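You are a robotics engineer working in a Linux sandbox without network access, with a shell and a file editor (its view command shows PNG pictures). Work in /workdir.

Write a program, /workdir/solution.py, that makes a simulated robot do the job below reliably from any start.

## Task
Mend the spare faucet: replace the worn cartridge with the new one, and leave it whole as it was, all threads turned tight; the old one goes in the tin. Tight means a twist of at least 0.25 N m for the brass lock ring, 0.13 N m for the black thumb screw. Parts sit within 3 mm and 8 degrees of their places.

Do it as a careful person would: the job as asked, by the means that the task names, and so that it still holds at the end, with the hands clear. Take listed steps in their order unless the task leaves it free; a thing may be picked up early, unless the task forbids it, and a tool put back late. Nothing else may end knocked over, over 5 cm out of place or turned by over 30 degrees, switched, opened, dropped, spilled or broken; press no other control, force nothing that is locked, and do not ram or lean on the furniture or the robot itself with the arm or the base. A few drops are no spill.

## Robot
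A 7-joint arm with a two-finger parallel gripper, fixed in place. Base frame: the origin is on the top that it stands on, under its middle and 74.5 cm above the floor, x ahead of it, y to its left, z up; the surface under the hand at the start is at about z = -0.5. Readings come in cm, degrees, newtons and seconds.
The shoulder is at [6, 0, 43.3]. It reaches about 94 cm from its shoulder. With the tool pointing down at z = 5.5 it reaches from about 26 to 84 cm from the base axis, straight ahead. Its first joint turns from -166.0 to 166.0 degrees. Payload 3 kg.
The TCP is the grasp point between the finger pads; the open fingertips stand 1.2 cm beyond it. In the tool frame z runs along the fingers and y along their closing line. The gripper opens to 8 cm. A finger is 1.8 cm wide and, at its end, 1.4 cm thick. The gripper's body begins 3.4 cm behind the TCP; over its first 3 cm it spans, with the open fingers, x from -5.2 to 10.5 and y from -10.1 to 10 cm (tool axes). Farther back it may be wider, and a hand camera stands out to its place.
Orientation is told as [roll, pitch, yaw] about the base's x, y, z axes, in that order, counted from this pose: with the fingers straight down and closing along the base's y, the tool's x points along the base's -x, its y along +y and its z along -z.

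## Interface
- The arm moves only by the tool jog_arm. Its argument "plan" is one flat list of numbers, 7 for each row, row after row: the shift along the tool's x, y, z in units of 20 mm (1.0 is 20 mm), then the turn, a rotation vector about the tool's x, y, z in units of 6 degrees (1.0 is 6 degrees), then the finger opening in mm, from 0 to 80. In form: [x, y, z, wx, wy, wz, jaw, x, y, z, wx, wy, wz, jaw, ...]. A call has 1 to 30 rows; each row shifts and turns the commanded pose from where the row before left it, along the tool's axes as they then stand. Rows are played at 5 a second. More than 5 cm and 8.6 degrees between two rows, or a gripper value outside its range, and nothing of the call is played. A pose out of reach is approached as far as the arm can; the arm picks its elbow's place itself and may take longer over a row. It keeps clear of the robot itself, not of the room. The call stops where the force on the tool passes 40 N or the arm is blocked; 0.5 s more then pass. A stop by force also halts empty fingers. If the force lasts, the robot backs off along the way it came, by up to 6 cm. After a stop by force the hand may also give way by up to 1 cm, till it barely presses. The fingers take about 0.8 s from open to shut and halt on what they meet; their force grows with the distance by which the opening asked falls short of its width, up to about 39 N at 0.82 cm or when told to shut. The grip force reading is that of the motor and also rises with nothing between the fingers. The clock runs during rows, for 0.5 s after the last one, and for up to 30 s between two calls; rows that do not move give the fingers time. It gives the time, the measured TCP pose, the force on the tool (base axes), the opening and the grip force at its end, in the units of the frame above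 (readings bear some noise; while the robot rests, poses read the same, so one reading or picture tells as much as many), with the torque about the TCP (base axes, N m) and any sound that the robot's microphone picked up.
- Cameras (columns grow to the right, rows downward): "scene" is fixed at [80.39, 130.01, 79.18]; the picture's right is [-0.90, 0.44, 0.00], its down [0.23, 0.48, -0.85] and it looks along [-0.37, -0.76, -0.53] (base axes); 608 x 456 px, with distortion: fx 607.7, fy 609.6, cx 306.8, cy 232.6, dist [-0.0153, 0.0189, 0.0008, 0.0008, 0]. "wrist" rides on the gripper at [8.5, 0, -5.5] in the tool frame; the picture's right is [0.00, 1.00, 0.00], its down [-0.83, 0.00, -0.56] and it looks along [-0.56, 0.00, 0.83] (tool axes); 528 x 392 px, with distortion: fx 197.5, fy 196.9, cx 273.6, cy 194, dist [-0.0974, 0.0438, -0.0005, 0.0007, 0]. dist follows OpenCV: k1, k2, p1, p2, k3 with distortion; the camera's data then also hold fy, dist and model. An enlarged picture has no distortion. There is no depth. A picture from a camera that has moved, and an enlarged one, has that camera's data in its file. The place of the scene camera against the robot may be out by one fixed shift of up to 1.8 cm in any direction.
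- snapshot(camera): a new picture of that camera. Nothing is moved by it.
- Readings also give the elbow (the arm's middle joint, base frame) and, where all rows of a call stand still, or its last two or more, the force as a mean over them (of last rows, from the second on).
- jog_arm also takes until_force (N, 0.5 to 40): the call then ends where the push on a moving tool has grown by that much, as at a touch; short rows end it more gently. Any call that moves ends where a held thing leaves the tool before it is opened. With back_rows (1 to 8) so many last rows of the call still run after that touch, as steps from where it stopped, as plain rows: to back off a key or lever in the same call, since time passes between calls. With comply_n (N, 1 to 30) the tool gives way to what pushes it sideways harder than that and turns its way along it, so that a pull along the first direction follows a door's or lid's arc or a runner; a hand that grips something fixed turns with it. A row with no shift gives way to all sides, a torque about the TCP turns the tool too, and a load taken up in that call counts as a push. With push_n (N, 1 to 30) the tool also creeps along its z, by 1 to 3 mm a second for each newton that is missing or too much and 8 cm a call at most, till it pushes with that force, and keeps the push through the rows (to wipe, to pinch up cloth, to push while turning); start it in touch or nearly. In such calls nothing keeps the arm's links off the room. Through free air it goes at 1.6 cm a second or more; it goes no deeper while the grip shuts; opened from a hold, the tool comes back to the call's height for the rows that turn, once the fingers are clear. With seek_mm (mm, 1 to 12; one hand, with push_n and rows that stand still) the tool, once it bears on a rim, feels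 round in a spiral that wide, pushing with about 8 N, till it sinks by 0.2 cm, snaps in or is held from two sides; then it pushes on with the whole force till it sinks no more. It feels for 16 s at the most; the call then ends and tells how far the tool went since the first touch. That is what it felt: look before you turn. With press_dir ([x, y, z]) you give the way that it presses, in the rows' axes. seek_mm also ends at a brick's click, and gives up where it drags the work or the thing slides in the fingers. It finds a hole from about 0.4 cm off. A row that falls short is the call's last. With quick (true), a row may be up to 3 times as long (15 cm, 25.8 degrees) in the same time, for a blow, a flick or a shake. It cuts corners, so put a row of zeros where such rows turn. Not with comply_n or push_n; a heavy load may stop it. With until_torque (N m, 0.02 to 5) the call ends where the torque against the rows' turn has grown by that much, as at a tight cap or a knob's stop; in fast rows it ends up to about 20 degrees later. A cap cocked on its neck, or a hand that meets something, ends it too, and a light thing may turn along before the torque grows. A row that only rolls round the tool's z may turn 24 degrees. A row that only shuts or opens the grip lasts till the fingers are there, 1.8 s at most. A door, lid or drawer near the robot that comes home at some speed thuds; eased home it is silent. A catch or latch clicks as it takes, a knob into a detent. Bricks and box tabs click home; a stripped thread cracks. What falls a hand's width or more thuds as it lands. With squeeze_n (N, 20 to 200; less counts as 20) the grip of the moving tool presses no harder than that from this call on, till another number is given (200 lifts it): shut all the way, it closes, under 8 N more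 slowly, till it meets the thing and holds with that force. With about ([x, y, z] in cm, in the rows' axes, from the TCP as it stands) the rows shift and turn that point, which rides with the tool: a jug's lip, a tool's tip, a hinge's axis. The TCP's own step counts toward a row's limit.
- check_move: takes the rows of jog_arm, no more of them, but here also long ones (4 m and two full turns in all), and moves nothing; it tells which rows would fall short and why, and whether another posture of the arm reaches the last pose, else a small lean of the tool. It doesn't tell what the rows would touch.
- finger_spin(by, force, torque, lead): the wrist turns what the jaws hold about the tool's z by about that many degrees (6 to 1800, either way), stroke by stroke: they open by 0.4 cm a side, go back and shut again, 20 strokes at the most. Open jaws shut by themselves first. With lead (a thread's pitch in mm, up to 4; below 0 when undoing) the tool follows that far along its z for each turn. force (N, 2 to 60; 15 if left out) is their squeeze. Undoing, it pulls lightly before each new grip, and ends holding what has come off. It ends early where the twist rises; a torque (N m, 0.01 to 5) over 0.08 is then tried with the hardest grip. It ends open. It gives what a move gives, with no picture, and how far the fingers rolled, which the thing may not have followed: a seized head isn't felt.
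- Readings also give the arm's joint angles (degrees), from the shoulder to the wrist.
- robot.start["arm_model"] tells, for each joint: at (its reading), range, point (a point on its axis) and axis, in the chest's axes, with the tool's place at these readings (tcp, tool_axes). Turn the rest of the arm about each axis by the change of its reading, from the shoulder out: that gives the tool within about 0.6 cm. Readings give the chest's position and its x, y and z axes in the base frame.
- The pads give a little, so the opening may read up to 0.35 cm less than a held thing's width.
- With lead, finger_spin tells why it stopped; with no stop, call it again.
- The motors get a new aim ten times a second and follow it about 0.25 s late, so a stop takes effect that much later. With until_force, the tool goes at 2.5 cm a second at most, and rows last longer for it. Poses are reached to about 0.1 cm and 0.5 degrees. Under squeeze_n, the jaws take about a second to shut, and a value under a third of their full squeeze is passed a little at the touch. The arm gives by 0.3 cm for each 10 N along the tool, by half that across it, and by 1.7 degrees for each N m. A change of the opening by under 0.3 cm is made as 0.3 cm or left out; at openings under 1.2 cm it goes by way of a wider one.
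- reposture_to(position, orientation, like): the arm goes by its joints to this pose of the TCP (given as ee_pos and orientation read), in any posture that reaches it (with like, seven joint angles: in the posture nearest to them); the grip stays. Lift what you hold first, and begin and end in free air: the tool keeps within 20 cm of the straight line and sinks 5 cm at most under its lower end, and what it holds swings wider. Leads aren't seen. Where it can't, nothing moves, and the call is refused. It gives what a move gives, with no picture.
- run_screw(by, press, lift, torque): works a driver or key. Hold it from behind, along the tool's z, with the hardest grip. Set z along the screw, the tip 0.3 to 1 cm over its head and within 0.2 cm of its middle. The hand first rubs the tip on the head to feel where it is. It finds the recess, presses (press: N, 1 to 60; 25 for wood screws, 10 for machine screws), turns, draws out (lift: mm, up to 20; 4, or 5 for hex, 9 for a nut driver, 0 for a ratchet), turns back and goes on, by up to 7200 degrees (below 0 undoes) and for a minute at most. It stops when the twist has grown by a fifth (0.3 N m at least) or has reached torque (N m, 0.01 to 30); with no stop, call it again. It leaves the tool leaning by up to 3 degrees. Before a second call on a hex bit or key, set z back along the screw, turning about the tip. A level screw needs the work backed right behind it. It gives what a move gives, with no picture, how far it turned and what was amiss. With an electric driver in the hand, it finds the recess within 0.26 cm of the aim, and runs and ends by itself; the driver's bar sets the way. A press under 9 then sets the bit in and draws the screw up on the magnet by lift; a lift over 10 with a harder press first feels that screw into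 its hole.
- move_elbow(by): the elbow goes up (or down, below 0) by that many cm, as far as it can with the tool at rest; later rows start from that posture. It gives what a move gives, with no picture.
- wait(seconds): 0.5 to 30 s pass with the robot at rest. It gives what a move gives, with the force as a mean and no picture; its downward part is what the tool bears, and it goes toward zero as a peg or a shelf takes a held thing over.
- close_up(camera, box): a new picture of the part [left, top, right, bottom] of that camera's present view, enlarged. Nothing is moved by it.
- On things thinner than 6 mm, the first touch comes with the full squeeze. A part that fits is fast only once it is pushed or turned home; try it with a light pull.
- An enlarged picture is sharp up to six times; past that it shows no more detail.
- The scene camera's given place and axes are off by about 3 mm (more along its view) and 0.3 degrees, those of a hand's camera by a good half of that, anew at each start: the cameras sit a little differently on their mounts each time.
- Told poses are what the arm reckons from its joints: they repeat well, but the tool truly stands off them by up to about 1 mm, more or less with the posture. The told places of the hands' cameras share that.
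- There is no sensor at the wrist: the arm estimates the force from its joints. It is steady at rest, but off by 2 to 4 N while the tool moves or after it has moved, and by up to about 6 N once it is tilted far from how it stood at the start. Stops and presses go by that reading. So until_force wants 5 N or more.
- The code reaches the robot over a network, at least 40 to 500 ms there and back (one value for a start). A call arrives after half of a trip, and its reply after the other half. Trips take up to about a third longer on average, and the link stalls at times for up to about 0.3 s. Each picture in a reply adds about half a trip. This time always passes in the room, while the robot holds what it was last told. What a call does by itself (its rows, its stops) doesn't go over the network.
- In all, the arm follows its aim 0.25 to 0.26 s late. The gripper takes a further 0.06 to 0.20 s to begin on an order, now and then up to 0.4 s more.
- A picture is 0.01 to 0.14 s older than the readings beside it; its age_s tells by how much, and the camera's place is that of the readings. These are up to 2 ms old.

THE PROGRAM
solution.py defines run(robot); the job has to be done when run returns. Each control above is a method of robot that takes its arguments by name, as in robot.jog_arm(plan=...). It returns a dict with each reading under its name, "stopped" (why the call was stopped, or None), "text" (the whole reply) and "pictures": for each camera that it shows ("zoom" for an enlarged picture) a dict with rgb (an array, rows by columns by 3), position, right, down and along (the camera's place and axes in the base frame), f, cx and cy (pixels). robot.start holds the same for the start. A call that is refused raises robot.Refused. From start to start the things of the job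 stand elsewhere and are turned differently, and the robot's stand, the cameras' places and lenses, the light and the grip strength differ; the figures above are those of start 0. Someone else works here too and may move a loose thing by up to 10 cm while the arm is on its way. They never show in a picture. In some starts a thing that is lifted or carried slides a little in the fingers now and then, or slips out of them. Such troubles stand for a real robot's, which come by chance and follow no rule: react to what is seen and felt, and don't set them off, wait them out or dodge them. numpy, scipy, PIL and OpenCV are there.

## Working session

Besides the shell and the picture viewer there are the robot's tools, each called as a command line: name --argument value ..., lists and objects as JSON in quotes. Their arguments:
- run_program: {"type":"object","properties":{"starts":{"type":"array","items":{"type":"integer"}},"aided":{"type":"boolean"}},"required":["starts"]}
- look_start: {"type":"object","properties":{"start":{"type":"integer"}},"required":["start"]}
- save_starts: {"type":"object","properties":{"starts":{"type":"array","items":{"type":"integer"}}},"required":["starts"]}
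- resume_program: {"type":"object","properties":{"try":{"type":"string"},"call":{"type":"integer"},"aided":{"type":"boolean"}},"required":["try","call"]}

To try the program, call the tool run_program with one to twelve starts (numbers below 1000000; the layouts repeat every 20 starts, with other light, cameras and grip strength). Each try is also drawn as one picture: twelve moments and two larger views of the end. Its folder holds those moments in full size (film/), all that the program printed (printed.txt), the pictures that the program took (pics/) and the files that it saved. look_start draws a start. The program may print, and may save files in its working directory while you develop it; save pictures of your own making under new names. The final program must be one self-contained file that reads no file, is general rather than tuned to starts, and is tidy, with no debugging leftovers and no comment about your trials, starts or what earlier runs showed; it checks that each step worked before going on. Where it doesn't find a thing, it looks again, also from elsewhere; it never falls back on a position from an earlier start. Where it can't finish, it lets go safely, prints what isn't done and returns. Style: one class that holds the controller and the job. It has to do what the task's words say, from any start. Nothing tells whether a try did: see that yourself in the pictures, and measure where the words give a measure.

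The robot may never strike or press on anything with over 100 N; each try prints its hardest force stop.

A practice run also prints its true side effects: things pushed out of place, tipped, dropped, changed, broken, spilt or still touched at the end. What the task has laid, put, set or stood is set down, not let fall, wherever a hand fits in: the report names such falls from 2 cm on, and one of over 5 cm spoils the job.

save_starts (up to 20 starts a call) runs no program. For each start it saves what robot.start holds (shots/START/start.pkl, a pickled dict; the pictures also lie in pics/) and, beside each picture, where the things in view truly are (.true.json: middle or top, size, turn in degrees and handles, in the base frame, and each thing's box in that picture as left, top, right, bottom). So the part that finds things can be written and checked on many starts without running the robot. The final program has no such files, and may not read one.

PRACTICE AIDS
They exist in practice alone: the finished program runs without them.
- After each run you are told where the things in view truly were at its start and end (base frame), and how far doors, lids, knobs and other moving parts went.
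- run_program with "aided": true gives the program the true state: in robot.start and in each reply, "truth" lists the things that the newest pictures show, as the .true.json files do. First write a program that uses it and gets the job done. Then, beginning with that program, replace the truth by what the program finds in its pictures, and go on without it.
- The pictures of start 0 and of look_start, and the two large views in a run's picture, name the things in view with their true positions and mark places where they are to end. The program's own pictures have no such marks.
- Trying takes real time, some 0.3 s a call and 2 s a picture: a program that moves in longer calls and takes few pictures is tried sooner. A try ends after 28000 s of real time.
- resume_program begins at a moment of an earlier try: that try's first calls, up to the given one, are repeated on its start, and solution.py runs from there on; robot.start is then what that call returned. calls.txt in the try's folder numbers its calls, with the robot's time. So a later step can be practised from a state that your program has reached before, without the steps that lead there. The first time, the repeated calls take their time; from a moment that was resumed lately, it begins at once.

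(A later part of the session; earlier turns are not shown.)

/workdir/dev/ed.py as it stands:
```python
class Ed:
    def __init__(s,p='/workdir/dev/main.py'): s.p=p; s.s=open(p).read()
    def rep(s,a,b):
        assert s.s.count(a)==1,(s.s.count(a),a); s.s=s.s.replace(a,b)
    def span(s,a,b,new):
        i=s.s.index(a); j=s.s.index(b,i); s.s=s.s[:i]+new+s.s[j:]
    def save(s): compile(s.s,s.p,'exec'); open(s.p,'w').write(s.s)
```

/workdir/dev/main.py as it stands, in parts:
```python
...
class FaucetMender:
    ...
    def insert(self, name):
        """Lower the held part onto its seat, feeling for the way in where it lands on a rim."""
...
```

```bash
cd /workdir; python3 - <<'E'
import sys; sys.path.insert(0,'dev')
from ed import Ed
e=Ed(); e.rep("if gap < 0.6 else pose","if gap < 0.9 else pose"); e.save()
E
cp dev/main.py dev/main_070.py; cp dev/main.py solution.py; diff dev/main_055.py solution.py; awk 'length>120' solution.py; grep -n "open(\|np.load\|pickle\|truth" solution.py
```

```text
239c239
<         'ring': [rod(0, 1.82, 2.16, side=BRASS, cap=BRASS, sole=BRASS), rod(1.3, 1.82, 1.22), rod(0, 0.5, 1.9)],
---
>         'ring': [rod(0, 1.82, 2.16, side=BRASS, cap=BRASS, sole=BRASS), rod(1.3, 1.82, 1.22), rod(0, 0.5, 2.0)],
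775a776
>         backdrop = self.furniture if self.setbacks < 2 else STAND  # a part may have rolled toward the leaflet
777c778
<                           hand + self.shape('room', [sought, 'tin']) + self.furniture)
---
>                           hand + self.shape('room', [sought, 'tin']) + backdrop)
827a829,830
>             if name == 'lever':  # its handle may have dropped onto the spout
>                 perches += [self.seat(name) @ shift(x, 0, 1.5) @ turn(y=pitch) for x in (0, 1) for pitch in (50, 75)]
857c860
<         self.note(name, carrier, shift(z=-gap) @ pose if gap < 0.6 else pose)
---
>         self.note(name, carrier, shift(z=-gap) @ pose if gap < 0.9 else pose)
1187,1188c1190,1191
<             if name == 'new':
<                 self.rise(-self.height(name) - 1, 0.4, part.push)
---
>             if name == 'new':  # the arm gives against the seal, so this stops short of the bottom
>                 self.rise(-self.height(name) - 0.2, 0.4, part.push)
```

run_program --starts '[124,125,126,127,128,129,130,131,132,133,134,135]'

```text
start 124: the program ran to its end; ended at 1054 s after 594 calls; force stops 0; side effects: none; picture: runs/070_start124/film.png
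truly, at the start (base frame, cm): new cartridge middle [32.4, 30.0, 4.1], turned -84.0 degrees; tap lever middle [42.3, 45.1, 13.4], turned -128.0 degrees; chrome dome middle [44.8, 43.1, 10.7], turned -128.0 degrees; black thumb screw middle [44.8, 43.1, 14.1], turned -108.0 degrees; scrap top [50.3, 64.8, 1.1], turned -128.0 degrees; spare faucet middle [42.4, 45.0, 5.6], turned -128.0 degrees; tap parts board middle [40.7, 46.3, 0.3], turned -128.0 degrees; tap leaflet middle [64.8, 29.3, 13.9], turned -129.0 degrees
truly, at the end (base frame, cm): tap lever middle [42.3, 45.0, 13.5], turned -128.0 degrees; chrome dome middle [44.8, 42.9, 10.7], turned -129.0 degrees; black thumb screw middle [44.8, 42.9, 14.0], turned -119.0 degrees; worn cartridge middle [48.8, 62.9, 4.6], turned -84.0 degrees; scrap top [50.3, 64.8, 1.1], turned -128.0 degrees; spare faucet middle [42.4, 44.9, 5.6], turned -129.0 degrees; tap parts board middle [40.7, 46.3, 0.3], turned -128.0 degrees; tap leaflet middle [64.8, 29.3, 13.9], turned -129.0 degrees; tin middle [50.3, 64.8, 2.0], turned -128.0 degrees
The faucet is mended.

start 125: the program ran to its end; ended at 1743 s after 1053 calls; force stops 0; side effects: none; picture: runs/070_start125/film.png
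truly, at the start (base frame, cm): new cartridge middle [28.8, 1.2, 3.9], turned -175.0 degrees; tap lever middle [51.8, 4.6, 13.8], turned -176.0 degrees; chrome dome middle [52.0, 1.2, 10.9], turned -176.0 degrees; black thumb screw middle [52.0, 1.2, 14.5], turned 177.0 degrees; scrap top [71.6, 11.8, 0.6], turned -176.0 degrees; tap leaflet middle [55.1, -26.1, 13.3], turned -165.0 degrees
truly, at the end (base frame, cm): tap lever middle [51.9, 4.7, 13.9], turned -178.0 degrees; chrome dome middle [52.0, 1.2, 10.9], turned 100.0 degrees; black thumb screw middle [52.0, 1.2, 14.4], turned -174.0 degrees; worn cartridge middle [71.5, 11.7, 4.3], turned -135.0 degrees; scrap top [71.7, 11.9, 0.6], turned -176.0 degrees; spare faucet middle [51.8, 4.5, 5.4], turned -177.0 degrees; tap parts board middle [51.7, 6.7, -0.2], turned -176.0 degrees; tap leaflet middle [55.1, -26.1, 13.3], turned -165.0 degrees; tin middle [71.7, 11.9, 1.5], turned -176.0 degrees
The faucet is mended.

start 126: the program ran to its end; ended at 1036 s after 653 calls; force stops 0; side effects: none; picture: runs/070_start126/film.png
truly, at the start (base frame, cm): new cartridge middle [30.3, 30.7, 3.3], turned 91.0 degrees; tap lever middle [35.4, 40.3, 12.5], turned -125.0 degrees; chrome dome middle [38.0, 38.4, 9.8], turned -125.0 degrees; black thumb screw middle [38.0, 38.4, 13.2], turned 169.0 degrees; scrap top [42.5, 60.8, 0.3], turned -125.0 degrees; tap leaflet middle [57.7, 21.1, 11.8], turned -127.0 degrees; spare faucet middle [35.6, 40.2, 4.7], turned -125.0 degrees; tap parts board middle [33.7, 41.5, -0.5], turned -125.0 degrees
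truly, at the end (base frame, cm): tap lever middle [35.4, 40.1, 12.6], turned -122.0 degrees; chrome dome middle [38.0, 38.4, 9.8], turned -106.0 degrees; black thumb screw middle [38.0, 38.4, 13.1], turned -142.0 degrees; worn cartridge middle [42.3, 60.9, 3.7], turned -81.0 degrees; scrap top [42.5, 60.9, 0.3], turned -125.0 degrees; spare faucet middle [35.6, 40.2, 4.7], turned -126.0 degrees; tap parts board middle [33.7, 41.5, -0.5], turned -125.0 degrees; tap leaflet middle [57.7, 21.1, 11.8], turned -127.0 degrees; tin middle [42.5, 60.9, 1.2], turned -125.0 degrees
The faucet is mended.

start 127: the program ran to its end; ended at 1390 s after 983 calls; force stops 0; side effects: none; picture: runs/070_start127/film.png
truly, at the start (base frame, cm): new cartridge middle [42.2, 12.8, 4.3], turned 106.0 degrees; tap lever middle [50.6, 25.5, 13.9], turned -143.0 degrees; chrome dome middle [52.6, 22.9, 11.1], turned -143.0 degrees; black thumb screw middle [52.6, 22.9, 14.6], turned 8.0 degrees; scrap top [63.1, 42.0, 1.2], turned -143.0 degrees; tap leaflet middle [67.6, 2.3, 13.1], turned -155.0 degrees; spare faucet middle [50.7, 25.4, 5.8], turned -143.0 degrees
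truly, at the end (base frame, cm): tap lever middle [50.7, 25.6, 14.0], turned -143.0 degrees; chrome dome middle [52.6, 22.9, 11.1], turned -149.0 degrees; black thumb screw middle [52.6, 22.9, 14.5], turned -121.0 degrees; worn cartridge middle [63.1, 42.0, 4.7], turned -98.0 degrees; scrap top [63.2, 42.1, 1.2], turned -143.0 degrees; spare faucet middle [50.8, 25.4, 5.8], turned -144.0 degrees; tap parts board middle [49.5, 27.2, 0.3], turned -143.0 degrees; tap leaflet middle [67.6, 2.3, 13.1], turned -155.0 degrees; tin middle [63.2, 42.1, 2.0], turned -143.0 degrees
The faucet is mended.

start 128: the program ran to its end; ended at 1182 s after 663 calls; force stops 0; side effects: none; picture: runs/070_start128/film.png
truly, at the start (base frame, cm): new cartridge middle [33.9, 27.0, 4.3], turned 116.0 degrees; tap lever middle [48.2, 40.5, 14.2], turned -139.0 degrees; chrome dome middle [50.4, 38.0, 11.2], turned -139.0 degrees; black thumb screw middle [50.4, 38.0, 14.7], turned -139.0 degrees; scrap top [59.7, 58.6, 1.1], turned -139.0 degrees; spare faucet middle [48.3, 40.4, 5.8], turned -139.0 degrees; tap parts board middle [46.8, 42.1, 0.2], turned -139.0 degrees
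truly, at the end (base frame, cm): new cartridge middle [51.6, 37.2, 10.9], turned 132.0 degrees; tap lever middle [31.2, 37.9, 2.1], turned 87.0 degrees; brass lock ring middle [46.1, 53.9, 1.6], turned -9.0 degrees; chrome dome middle [24.9, 29.6, 2.1], turned -93.0 degrees; black thumb screw middle [27.7, 38.0, 2.6], turned 11.0 degrees; worn cartridge middle [58.4, 57.4, 4.7], turned -90.0 degrees; scrap top [59.7, 58.6, 1.1], turned -139.0 degrees; spare faucet middle [49.4, 39.5, 5.8], turned -137.0 degrees; tap parts board middle [46.9, 42.1, 0.2], turned -139.0 degrees; tap leaflet middle [65.3, 21.0, 12.9], turned -139.0 degrees; tin middle [59.7, 58.6, 2.1], turned -139.0 degrees
Not done (the new part is not home): fit the new cartridge; fit and tighten the lock ring; fit the dome; fit the lever; fit and tighten the thumb screw

start 129: the program ran to its end; ended at 1035 s after 643 calls; force stops 0; side effects: none; picture: runs/070_start129/film.png
truly, at the start (base frame, cm): new cartridge middle [28.6, -1.7, 3.9], turned 163.0 degrees; tap lever middle [46.3, 8.6, 13.2], turned -169.0 degrees; chrome dome middle [46.8, 5.5, 10.3], turned -169.0 degrees; black thumb screw middle [46.8, 5.5, 13.7], turned -169.0 degrees; scrap top [65.0, 17.8, 0.8], turned -169.0 degrees; tap leaflet middle [47.8, -19.5, 13.0], turned -172.0 degrees; spare faucet middle [46.3, 8.4, 5.3], turned -169.0 degrees; tap parts board middle [45.9, 10.5, 0.0], turned -169.0 degrees
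truly, at the end (base frame, cm): tap lever middle [46.2, 8.4, 13.2], turned -166.0 degrees; chrome dome middle [46.9, 5.4, 10.3], turned -170.0 degrees; black thumb screw middle [46.9, 5.4, 13.7], turned -82.0 degrees; worn cartridge middle [64.9, 17.6, 4.2], turned -124.0 degrees; scrap top [65.1, 17.8, 0.8], turned -169.0 degrees; spare faucet middle [46.4, 8.3, 5.3], turned -170.0 degrees; tap parts board middle [46.0, 10.5, 0.0], turned -169.0 degrees; tap leaflet middle [47.8, -19.5, 13.0], turned -172.0 degrees; tin middle [65.1, 17.8, 1.7], turned -169.0 degrees
The faucet is mended.

start 130: the program ran to its end; ended at 826 s after 445 calls; force stops 0; side effects: pressed on lower ledge with the arm or base; picture: runs/070_start130/film.png
truly, at the start (base frame, cm): new cartridge middle [11.0, 34.7, 3.6], turned -148.0 degrees; tap lever middle [8.9, 48.3, 13.5], turned -102.0 degrees; chrome dome middle [12.3, 47.6, 10.6], turned -102.0 degrees; black thumb screw middle [12.3, 47.6, 14.2], turned -110.0 degrees; scrap top [7.5, 70.5, 0.4], turned -102.0 degrees; spare faucet middle [9.1, 48.3, 5.1], turned -102.0 degrees
truly, at the end (base frame, cm): new cartridge middle [6.4, 34.6, 1.6], turned 123.0 degrees; tap lever middle [-3.7, 34.5, 1.4], turned -56.0 degrees; brass lock ring middle [-3.7, 42.9, 0.8], turned -87.0 degrees; chrome dome middle [1.9, 60.2, 1.4], turned -102.0 degrees; black thumb screw middle [-0.9, 36.4, 1.9], turned -139.0 degrees; worn cartridge middle [7.6, 70.7, 4.0], turned -148.0 degrees; scrap top [7.4, 70.6, 0.4], turned -102.0 degrees; spare faucet middle [9.0, 48.3, 5.1], turned -102.0 degrees; tap parts board middle [6.9, 48.8, -0.5], turned -102.0 degrees; tap leaflet middle [32.7, 36.3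, 12.5], turned -104.0 degrees; tin middle [7.4, 70.6, 1.3], turned -102.0 degrees
Not done (stopped in row 2: the arm was blocked (upper arm on something outside); the commanded pose is now the measured one): fit the new cartridge; fit and tighten the lock ring; fit the dome; fit the lever; fit and tighten the thumb screw

start 131: the program ran to its end; ended at 1228 s after 675 calls; force stops 0; side effects: none; picture: runs/070_start131/film.png
truly, at the start (base frame, cm): new cartridge middle [43.1, 17.2, 3.7], turned 125.0 degrees; tap lever middle [47.4, 28.9, 13.3], turned -142.0 degrees; chrome dome middle [49.4, 26.3, 10.5], turned -142.0 degrees; black thumb screw middle [49.4, 26.3, 14.0], turned -85.0 degrees; scrap top [59.9, 45.7, 0.5], turned -142.0 degrees; tap leaflet middle [68.0, 4.6, 12.8], turned -140.0 degrees; spare faucet middle [47.5, 28.7, 5.2], turned -142.0 degrees; tap parts board middle [46.2, 30.4, -0.3], turned -142.0 degrees
truly, at the end (base frame, cm): tap lever middle [47.3, 28.8, 13.4], turned -141.0 degrees; chrome dome middle [49.4, 26.2, 10.5], turned -143.0 degrees; black thumb screw middle [49.4, 26.2, 13.9], turned -124.0 degrees; worn cartridge middle [59.7, 45.6, 4.1], turned -98.0 degrees; scrap top [59.9, 45.7, 0.5], turned -142.0 degrees; spare faucet middle [47.5, 28.7, 5.2], turned -143.0 degrees; tap parts board middle [46.2, 30.4, -0.3], turned -142.0 degrees; tin middle [59.9, 45.7, 1.4], turned -142.0 degrees; tap leaflet middle [68.0, 4.6, 12.8], turned -140.0 degrees
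The faucet is mended.

start 132: the program ran to its end; ended at 1243 s after 806 calls; force stops 0; side effects: none; picture: runs/070_start132/film.png
truly, at the start (base frame, cm): new cartridge middle [17.0, 26.5, 3.7], turned -163.0 degrees; tap lever middle [16.2, 44.2, 13.0], turned -101.0 degrees; chrome dome middle [19.4, 43.6, 10.2], turned -101.0 degrees; black thumb screw middle [19.4, 43.6, 13.7], turned -38.0 degrees; scrap top [14.3, 65.0, 0.6], turned -101.0 degrees; spare faucet middle [16.4, 44.2, 5.1], turned -101.0 degrees; tap parts board middle [14.2, 44.6, -0.2], turned -101.0 degrees; tap leaflet middle [40.1, 34.8, 12.4], turned -97.0 degrees
truly, at the end (base frame, cm): tap lever middle [16.2, 44.3, 13.1], turned -102.0 degrees; chrome dome middle [19.3, 43.6, 10.2], turned -101.0 degrees; black thumb screw middle [19.3, 43.6, 13.6], turned -114.0 degrees; worn cartridge middle [14.3, 64.9, 4.1], turned -56.0 degrees; scrap top [14.2, 65.0, 0.6], turned -101.0 degrees; spare faucet middle [16.4, 44.2, 5.1], turned -102.0 degrees; tap parts board middle [14.2, 44.7, -0.2], turned -101.0 degrees; tap leaflet middle [40.1, 34.8, 12.4], turned -97.0 degrees; tin middle [14.2, 65.0, 1.5], turned -101.0 degrees
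The faucet is mended.

start 133: the program ran to its end; ended at 1157 s after 674 calls; force stops 0; side effects: none; picture: runs/070_start133/film.png
truly, at the start (base frame, cm): new cartridge middle [32.0, 13.5, 3.9], turned -140.0 degrees; tap lever middle [42.6, 27.5, 13.3], turned -142.0 degrees; chrome dome middle [44.6, 24.9, 10.5], turned -142.0 degrees; black thumb screw middle [44.6, 24.9, 14.0], turned -70.0 degrees; scrap top [55.6, 45.1, 0.8], turned -142.0 degrees; spare faucet middle [42.7, 27.3, 5.3], turned -142.0 degrees; tap parts board middle [41.3, 29.1, -0.1], turned -142.0 degrees; tin middle [55.6, 45.1, 1.8], turned -142.0 degrees; tap leaflet middle [53.3, 1.8, 13.4], turned -137.0 degrees
truly, at the end (base frame, cm): tap lever middle [42.5, 27.3, 13.4], turned -138.0 degrees; chrome dome middle [44.7, 24.9, 10.5], turned 138.0 degrees; black thumb screw middle [44.7, 24.9, 13.9], turned -134.0 degrees; worn cartridge middle [55.7, 45.3, 4.3], turned -98.0 degrees; scrap top [55.7, 45.1, 0.8], turned -142.0 degrees; spare faucet middle [42.8, 27.4, 5.3], turned -142.0 degrees; tap parts board middle [41.4, 29.1, -0.1], turned -142.0 degrees; tap leaflet middle [53.3, 1.8, 13.4], turned -137.0 degrees; tin middle [55.7, 45.1, 1.8], turned -142.0 degrees
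The faucet is mended.

start 134: the program ran to its end; ended at 1286 s after 864 calls; force stops 0; side effects: none; picture: runs/070_start134/film.png
truly, at the start (base frame, cm): new cartridge middle [46.0, 16.6, 3.7], turned -3.0 degrees; tap lever middle [54.0, 21.9, 13.1], turned -145.0 degrees; chrome dome middle [55.9, 19.3, 10.3], turned -145.0 degrees; black thumb screw middle [55.9, 19.3, 13.8], turned 174.0 degrees; scrap top [68.2, 39.0, 0.6], turned -145.0 degrees; tap leaflet middle [69.1, -2.4, 13.7], turned -154.0 degrees; spare faucet middle [54.1, 21.8, 5.2], turned -145.0 degrees; tap parts board middle [52.9, 23.5, -0.2], turned -145.0 degrees
truly, at the end (base frame, cm): tap lever middle [53.9, 21.7, 13.2], turned -141.0 degrees; chrome dome middle [55.9, 19.2, 10.3], turned -132.0 degrees; black thumb screw middle [55.9, 19.2, 13.7], turned 14.0 degrees; worn cartridge middle [68.2, 38.7, 4.1], turned -99.0 degrees; scrap top [68.3, 39.0, 0.6], turned -145.0 degrees; spare faucet middle [54.2, 21.7, 5.2], turned -146.0 degrees; tap parts board middle [52.9, 23.5, -0.2], turned -145.0 degrees; tap leaflet middle [69.1, -2.4, 13.7], turned -154.0 degrees; tin middle [68.3, 39.0, 1.5], turned -145.0 degrees
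The faucet is mended.

start 135: the program ran to its end; ended at 1350 s after 772 calls; force stops 0; side effects: none; picture: runs/070_start135/film.png
truly, at the start (base frame, cm): new cartridge middle [53.3, 7.5, 4.0], turned 175.0 degrees; tap lever middle [56.4, 21.3, 13.3], turned -148.0 degrees; chrome dome middle [58.1, 18.6, 10.5], turned -148.0 degrees; black thumb screw middle [58.1, 18.6, 13.8], turned -148.0 degrees; scrap top [70.9, 37.4, 1.0], turned -148.0 degrees; spare faucet middle [56.5, 21.2, 5.4], turned -148.0 degrees; tap parts board middle [55.3, 23.0, 0.2], turned -148.0 degrees
truly, at the end (base frame, cm): tap lever middle [56.3, 21.1, 13.3], turned -144.0 degrees; chrome dome middle [58.2, 18.6, 10.5], turned -156.0 degrees; black thumb screw middle [58.2, 18.6, 13.8], turned -109.0 degrees; worn cartridge middle [70.9, 37.2, 4.4], turned -104.0 degrees; scrap top [71.0, 37.4, 1.0], turned -147.0 degrees; spare faucet middle [56.6, 21.1, 5.4], turned -148.0 degrees; tap parts board middle [55.4, 23.0, 0.2], turned -148.0 degrees; tap leaflet middle [68.0, -4.6, 12.9], turned -153.0 degrees; tin middle [71.0, 37.4, 1.9], turned -147.0 degrees
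The faucet is mended.
```

```bash
cd /workdir && ls && ls dev && wc -l dev/main.py && sed -n 1,330p dev/main.py
```

```text
dev
m1.png
m2.png
m3.png
mont.py
pics
runs
shots
solution.py
start0
base.py
bench.py
bev.py
cal.pkl
cal.py
cases.pkl
cases_old.pkl
collect.py
core.py
core0.py
creep.py
dims.py
e1.py
e2.py
e3.py
ed.py
f.sh
fk.py
harness.py
hv.py
lay.py
lg.sh
main.py
main_030.py
main_038.py
main_042.py
main_049.py
main_051.py
main_053.py
main_055.py
main_064.py
main_070.py
map.py
mk.py
off.py
probe.py
probe2.py
s2.sh
sheet.py
show.py
sim.py
snap.py
t1.py
t10.py
t2.py
t3.py
t4.pkl
t4.py
t46.py
t5.py
t6.py
t7.py
t8.py
t9.py
t_ring.py
v1.py
v2.py
x1.py
x119.py
x2.py
x3.py
x4.py
x46.py
x5.py
x52.py
x6.py
x7.py
x8.py
x9.py
1366 dev/main.py
"""Mends the spare faucet: strips it, puts the worn cartridge in the tin and rebuilds it round the new one.

Lengths are in cm and angles in degrees; poses are 4 x 4 matrices. Things are modelled as convex solids,
which are matched to the edges and colours of wrist pictures and kept clear of in moves.
"""
from contextlib import suppress
from itertools import product
from types import SimpleNamespace

import cv2
import numpy as np
from numpy.linalg import inv, norm
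from scipy import ndimage
from scipy.spatial.transform import Rotation

# Kinds of marks on a solid: two kinds of edge, then the colours of faces. EVEN is like its surroundings.
CREASE, OUTLINE, PLAIN, BLACK, WHITE, TAN, BRASS, BLUE, RED, CHROME, GREEN, EVEN = range(12)

# Per part, at the nominal size: what carries it and how high; how far above that seat it first meets
# its counterpart, and how far above it is clear; its width and the height of the fingertips in a grip;
# the turns between equal grips and between equal seats; the fingertips' opening, height and force in
# a press on its top.
PARTS = {name: SimpleNamespace(**dict(zip(
    ('carrier', 'seat', 'entry', 'clear', 'width', 'tips', 'grips', 'seats', 'straddle', 'top', 'push'), row)))
    for name, row in {
        'worn': ('faucet', 6.20, 3.3, 5.1, 0.94, 5.50, 90, 90, 2.8, 4.08, 26),
        'new': ('faucet', 6.20, 3.3, 5.1, 0.94, 5.50, 90, 90, 2.8, 4.08, 26),
        'ring': ('faucet', 9.14, 1.3, 5.4, 4.48, 0.40, 10, 20, 2.8, 1.72, 8),
        'dome': ('faucet', 8.94, 2.0, 5.6, 5.11, 0.55, 10, 20, 2.4, 2.81, 26),
        'lever': ('faucet', 11.93, 1.5, 2.7, 3.62, 0.40, 360, 360, 2.8, 2.02, 10),
        'screw': ('lever', 0.73, 1.3, 2.7, 1.99, 1.50, 20, 20, 0.6, 2.38, 8)}.items()}

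# Per part: the tilts at which it may be left on the board, best first; from those below 90 it rights itself.
TILTS = {'worn': (0, 8, 90), 'ring': (0, 15, 30, 45, 90, 105, 180), 'lever': (0, 15, 30, 45, 58, 62, 66, 180),
         'new': (0, 8, 90), 'dome': (0, 15, 30, 45, 90, 105, 180), 'screw': (90, 105, 180)}

# Per round part: the heights at which it can be gripped from any side, best first, with its widths there.
GIRTHS = {'worn': [(5.3, 2.3), (3.0, 3.3), (1.3, 3.3)], 'ring': [(0.55, 4.48)], 'screw': [(1.8, 1.99)],
          'new': [(5.3, 2.3), (3.0, 3.3), (1.3, 3.3)], 'dome': [(1.0, 5.11)]}

# Per thread: its pitch and its length in turns; the twist that counts as tight and the twist not to pass.
THREADS = {'ring': SimpleNamespace(pitch=0.15, turns=3.2, tight=0.3, ample=0.42),
           'screw': SimpleNamespace(pitch=0.07, turns=4.3, tight=0.15, ample=0.35)}
FASTENERS = {'lever': 'screw', 'ring': 'ring'}
RUNNING_TWIST = 0.3  # N m; much more would turn the whole faucet

TIP = 1.2           # from the TCP to the fingertips
PLAY = 1.3          # how much wider than a part the fingers open
BOARD_THICKNESS = 0.85
TIN_RIM, TIN_FLOOR = 2.7, 0.4
FAIR_MATCH, GOOD_MATCH, SURE_MATCH = 0.33, 0.38, 0.48
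SHOULDER = np.array([6.0, 0.0])
FINGERS_DOWN = np.diag([-1.0, 1.0, -1.0, 1.0])
GRID = np.stack(np.meshgrid(np.arange(-40, 100, 0.5), np.arange(-100, 100, 0.5)), -1)


# ---------------------------------------------------------------- poses

def shift(x=0.0, y=0.0, z=0.0):
    pose = np.eye(4)
    pose[:3, 3] = x, y, z
    return pose


def turn(x=0.0, y=0.0, z=0.0):
    pose = np.eye(4)
    pose[:3, :3] = cv2.Rodrigues(np.radians([x, y, z]))[0]
    return pose


def nudge(by):
    return shift(*by[:3]) @ turn(*by[3:6])


def scaling(factor):
    return np.diag([factor, factor, factor, 1.0])


def apply(pose, points):
    return points @ np.swapaxes(pose[..., :3, :3], -1, -2) + pose[..., None, :3, 3]


def unit(vectors):
    return vectors / np.maximum(norm(vectors, axis=-1, keepdims=True), 1e-9)


def rotvec(pose):
    return Rotation.from_matrix(pose[:3, :3]).as_rotvec(degrees=True)


def heading(pose):
    return np.degrees(np.arctan2(pose[1, 0] - pose[0, 1], pose[0, 0] + pose[1, 1]))


def spacing(first, second):
    """Horizontal distance between two poses."""
    return norm(first[:2, 3] - second[:2, 3])


def tilt(pose):
    return np.degrees(np.arccos(np.clip(pose[2, 2], -1, 1)))


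def radius(pose):
    return norm(pose[:2, 3] - SHOULDER)


def outward(pose):
    return unit(pose[:2, 3] - SHOULDER)


def within_radii(pose, least, most):
    """The pose, shifted toward or away from the shoulder until it lies between two radii."""
    return shift(*outward(pose) * (np.clip(radius(pose), least, most) - radius(pose))) @ pose


def within_reach(pose):
    return within_radii(pose, np.interp(pose[2, 3], [7, 12, 17], [25, 29, 31]), 78)


def easy_heading(pose):
    """The tool's heading at which the last joint is in the middle of its range."""
    return np.degrees(np.arctan2(*outward(pose)[::-1])) + 45


def wrist_turn(pose):
    return (heading(pose @ FINGERS_DOWN) - easy_heading(pose) + 180) % 360 - 180


def strain(pose):
    """The cost of a tool pose to the wrist, which bends little toward the base; infinite beyond the arm's range."""
    x, y = outward(pose)
    bend = 1.3 * (radius(pose) - 44) + 1.2 * pose[2, 3] - 86 * pose[:2, 2] @ [x, y]
    cramp = 90 * abs(pose[:2, 2] @ [-y, x]) - bend
    stretch = radius(pose) - 28 * pose[:2, 2] @ [x, y]
    if pose[2, 2] > -0.3 or abs(pose[2, 1]) > 0.75 or cramp > 32 or stretch > 81 or abs(wrist_turn(pose)) > 150:
        return np.inf
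    return (wrist_turn(pose) / 70) ** 2 + 10 * abs(pose[2, 1]) + max(0, cramp - 12) / 3 + 2 * max(0, stretch - 76)


def over(pose, height, wrist):
    """A tool pose with the fingers down, at some height over a pose."""
    place = shift(*pose[:2, 3], pose[2, 3] + height)
    return place @ turn(z=easy_heading(place) + wrist) @ FINGERS_DOWN


def between(start, goal, step, angle=8.0):
    """Tool poses along a straight line, turning the way round that the wrist allows."""
    first, last = (easy_heading(pose) + wrist_turn(pose) for pose in (start, goal))
    lean = rotvec(inv(start) @ turn(z=first - last) @ goal)
    way = goal[:3, 3] - start[:3, 3]
    count = int(max(norm(way) / step, (norm(lean) + abs(last - first)) / angle)) + 1
    poses = []
    for share in np.arange(1, count + 1) / count:
        poses.append(turn(z=share * (last - first)) @ start @ turn(*share * lean))
        poses[-1][:3, 3] = start[:3, 3] + share * way
    return poses


# ---------------------------------------------------------------- solids

def loft(lower, upper, side=PLAIN, cap=PLAIN, sole=PLAIN):
    """The convex solid between two outlines: its face planes, and marks on its edges and coloured faces.

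    A mark is a row of position, direction, the normals of the faces on either side, and kind.
    """
    lower, upper = np.array(lower, float), np.array(upper, float)
    along = np.roll(lower, -1, 0) - lower
    walls = unit(np.cross(along, upper - lower))
    axis = np.tile(unit(np.cross(along[0], along[1])), (len(walls), 1))
    marks = []

    def strew(starts, ends, lefts, rights, kind, pitch):
        for start, end, left, right in zip(starts, ends, lefts, rights):
            count = max(1, round(norm(end - start) / pitch))
            for share in (np.arange(count) + 0.5) / count:
                marks.append([*(start + share * (end - start)), *unit(end - start), *left, *right, kind])

    for rim, facing in ((lower, -axis), (upper, axis)):
        strew(rim, np.roll(rim, -1, 0), walls, facing, CREASE, 0.3)
    strew(lower, upper, walls, np.roll(walls, 1, 0), CREASE if len(walls) == 4 else OUTLINE, 0.3)
    few = slice(None, None, 1 if len(walls) == 4 else 2)
    if side != PLAIN:
        feet, heads = ((rim + np.roll(rim, -1, 0))[few] / 2 for rim in (lower, upper))
        strew(feet, heads, walls[few], walls[few], side, 0.6)
    for rim, facing, colour in ((lower, -axis, sole), (upper, axis, cap)):
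        if colour != PLAIN:
            inner = 0.8 * rim[few] + 0.2 * rim.mean(0)
            strew(inner, np.roll(inner, -1, 0), facing, facing, colour, 0.6)
    normals = np.vstack([walls, -axis[0], axis[0]])
    offsets = (normals * np.vstack([lower, lower[0], upper[0]])).sum(1)
    return SimpleNamespace(normals=normals, offsets=offsets, marks=np.array(marks))


def rod(z0, z1, r0, r1=None, **colours):
    angles = np.linspace(0, 2 * np.pi, max(12, round(20 * r0)), endpoint=False)
    return loft(*([(r * np.cos(a), r * np.sin(a), z) for a in angles] for z, r in ((z0, r0), (z1, r1 or r0))),
                **colours)


def box(x0, x1, y0, y1, z0, z1, rise=0.0, **colours):
    return loft(*([(x0, y0, z), (x1, y0, z + rise), (x1, y1, z + rise), (x0, y1, z)] for z in (z0, z1)), **colours)


def moved(solids, pose):
    """Solids carried to a pose, which may also scale them."""
    size = norm(pose[:3, 0])
    rotation = pose[:3, :3].T / size
    carried = []
    for solid in solids:
        normals = solid.normals @ rotation
        directions = (solid.marks[:, 3:12].reshape(-1, 3) @ rotation).reshape(-1, 9)
        carried.append(SimpleNamespace(normals=normals, offsets=solid.offsets * size + normals @ pose[:3, 3],
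                                       marks=np.c_[apply(pose, solid.marks[:, :3]), directions, solid.marks[:, 12]]))
    return carried


def skin(solids, stride=1):
    return np.vstack([solid.marks[::stride, :3] for solid in solids])


def distance(points, solids):
    """A lower bound of the distance from each set of points to the solids."""
    return np.min([(points @ solid.normals.T - solid.offsets).max(-1).min(-1) for solid in solids], 0)


def faucet_solids(scale):
    """The shapes of the faucet and its parts, each standing on its origin; spout and handle point along x."""
    def cartridge(foot, shell):
        return [rod(0.64, 1.92, 1.65, side=foot), rod(1.92, 4.14, 1.65, side=shell, cap=shell),
                rod(4.14, 5.49, 1.15, side=shell, cap=shell), box(-0.46, 0.46, -0.46, 0.46, 5.49, 7.21, side=BRASS),
                rod(7.01, 7.21, 0.225), box(-0.1, 0.1, -0.1, 0.1, 0, 0.1)]

    shapes = {
        'faucet': [box(-5.2, 5.2, -5.71, 5.71, 0, 1.28, cap=BLACK), rod(1.28, 1.6, 2.83), rod(1.6, 8.96, 2.57),
                   rod(8.96, 10.07, 1.87, side=BRASS), box(2.2, 11.22, -1.24, 1.24, 4.85, 5.1, 1.55, cap=CHROME)],
        'worn': cartridge(PLAIN, TAN),
        'new': cartridge(BLUE, WHITE),
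        'ring': [rod(0, 1.82, 2.16, side=BRASS, cap=BRASS, sole=BRASS), rod(1.3, 1.82, 1.22), rod(0, 0.5, 2.0)],
        'dome': [rod(0, 2.03, 2.57, side=CHROME, sole=CHROME), rod(2.03, 2.84, 2.57, 1.62, side=CHROME),
                 rod(2.3, 2.84, 1.29), rod(0, 0.5, 2.35)],
        'lever': [rod(0.06, 1.87, 1.81, side=CHROME, sole=CHROME), rod(1.87, 2.02, 1.81, 1.71, cap=CHROME),
                  box(1.5, 8.3, -0.91, 0.91, 1.43, 1.82, 0.77, cap=CHROME, sole=CHROME),
                  box(7.23, 7.81, 0.16, 0.74, 2.28, 2.48, 0.065, cap=BLUE),
                  box(7.23, 7.81, -0.74, -0.16, 2.28, 2.48, 0.065, cap=RED), box(-0.5, 0.5, -0.5, 0.5, 0.06, 0.5)],
        'screw': [rod(0, 1.33, 0.17), rod(1.33, 2.17, 1.03, side=BLACK, sole=BLACK),
                  rod(2.17, 2.33, 1.03, 0.89, cap=BLACK)]}
    return {name: moved(solids, scaling(scale)) for name, solids in shapes.items()}


def attitudes(name):
    """Rotations, about 30 degrees apart, that cover the ways in which a part can lie."""
    if name == 'lever':
        return [turn(z=yaw) @ turn(x=roll) for yaw, roll in product(range(0, 360, 30), repeat=2)]
    return [turn(z=yaw) @ turn(y=pitch) for pitch in range(0, 181, 30)
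            for yaw in range(0, 360, {0: 120, 30: 45, 150: 45, 180: 120}.get(pitch, 30))]


def resting(solids, attitude):
    """The pose of a shape that lies in some attitude on a level top, centred on the origin."""
    points = apply(attitude, skin(solids))
    return shift(*-(points.min(0) + points.max(0))[:2] / 2, -points[:, 2].min()) @ attitude


def top_grasps(name, scale):
    """Tool poses for gripping a part from its top, in its own frame, their costs and the part's width there."""
    part = PARTS[name]
    goals, costs = [], []
    for lean in (0, 10, -10, 20, -20, 30, -30, 38, -38, 45, -45, 52, -52):
        tips = part.tips * scale + (0.2 if name == 'screw' else 0.9) * abs(np.sin(np.radians(lean)))
        for skew in (0, 25, -25) if name == 'lever' else (0,):
            for yaw in range(skew, 360 + skew, part.grips):
                goals.append(shift(z=tips) @ turn(z=yaw) @ turn(y=lean) @ shift(z=TIP) @ FINGERS_DOWN)
                costs.append(abs(lean) / 5 + abs(skew) / 8)
    return goals, costs, part.width * scale


def spare_grasps(name, scale, solids, pose):
    """Sets of the same for shifting a part however it lies: across its axis, or the lever first by its handle."""
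    holds = [(shift(z=height * scale), width, range(0, 360, 15)) for height, width in GIRTHS.get(name, ())]
    if name == 'lever':
        roll, width = (90, 0.39) if abs(pose[2, 1]) > 0.7 else (0, 2.0)
        holds = [(shift(7 * scale, 0, 2.25 * scale) @ turn(x=roll), width, (0, 180)),
                 (shift(z=scale), PARTS[name].width, (0, 30, 150, 180, 210, 330))]
    ground, tips = apply(pose, skin(solids))[:, 2].min() + 0.15, np.array([[-0.9, 0, TIP], [0.9, 0, TIP]])
    for hold, width, yaws in holds:
        goals, costs = [], []
        for yaw, lean in product(yaws, range(0, 360, 5)):
            goal = hold @ turn(z=yaw) @ turn(y=lean) @ shift(z=TIP / 2) @ FINGERS_DOWN
            goals.append(shift(*pose[2, :3] * max(ground - apply(pose @ goal, tips)[:, 2].min(), 0)) @ goal)
            costs.append(50 * goal[2, 2] + (25 * goal[0, 2] if name == 'lever' else -15 * goal[2, 0]))
        yield goals, costs, width * scale


PALM = [box(-3.2, 3.2, -10.2, 10.2, -16, -3.4), box(-5.3, 0, -2.5, 2.5, -11, -4.2), box(0, 10, -1, 1, -11, -6),
        *moved([box(-1.3, 1.3, -2.2, 2.2, -3, 0)], shift(8.5, 0, -5.5) @ turn(y=-34)), box(-5, 5, -5, 5, -33, -10)]
PALM_IN_VIEW = [box(-2, 2, -10.2, 10.2, -11, -3.65)]
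FINGER = [box(-0.9, 0.9, 0, 1.4, -1, TIP), box(-1, 1, 0.6, 3, -3.4, -1)]
STAND = [box(-21, 14.7, -14.7, 21.2, -2, 10.2), box(-10, 15, -10, 10, 10, 52)]


def finger_solids(opening):
    return moved(FINGER, shift(y=opening / 2)) + moved(FINGER, turn(z=180) @ shift(y=opening / 2))


# ---------------------------------------------------------------- pictures

def camera_pose(picture):
    return np.vstack([np.transpose([picture[key] for key in ('right', 'down', 'along', 'position')]), [0, 0, 0, 1]])


def colour_maps(rgb):
    hue, saturation, value = cv2.split(cv2.cvtColor(rgb, cv2.COLOR_RGB2HSV))
    green = (hue > 85) & (hue < 185) & (saturation > 0.08) & (value > 0.06)
    dark = False
    if green.any():
        dark = value < 0.36 * np.percentile(value[green], 75)
        green &= saturation > 0.45 * np.percentile(saturation[green], 75)
    maps = np.zeros((EVEN + 1, *hue.shape), bool)
    maps[BLACK] = (value < 0.45) & (saturation * value < 0.08) & (dark | ~green)
    maps[WHITE] = (value > 0.2) & (saturation < 0.3) & ~green
    maps[TAN] = (hue > 15) & (hue < 80) & (saturation > np.where(value > 0.7, 0.08, 0.3))
    maps[BRASS] = maps[TAN] & (saturation > 0.3)
    maps[BLUE] = (hue > 190) & (hue < 240) & (saturation > 0.35)
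    maps[RED] = ((hue > 335) | (hue < 18)) & (saturation > 0.3) & (saturation * value > 0.08)
    maps[CHROME], maps[GREEN] = ~green & ~(maps[BRASS] & (saturation > 0.45)), green
    maps[EVEN] = norm(rgb - cv2.medianBlur(np.uint8(255 * rgb), 31) / 255, axis=-1) < 0.12
    return maps
```

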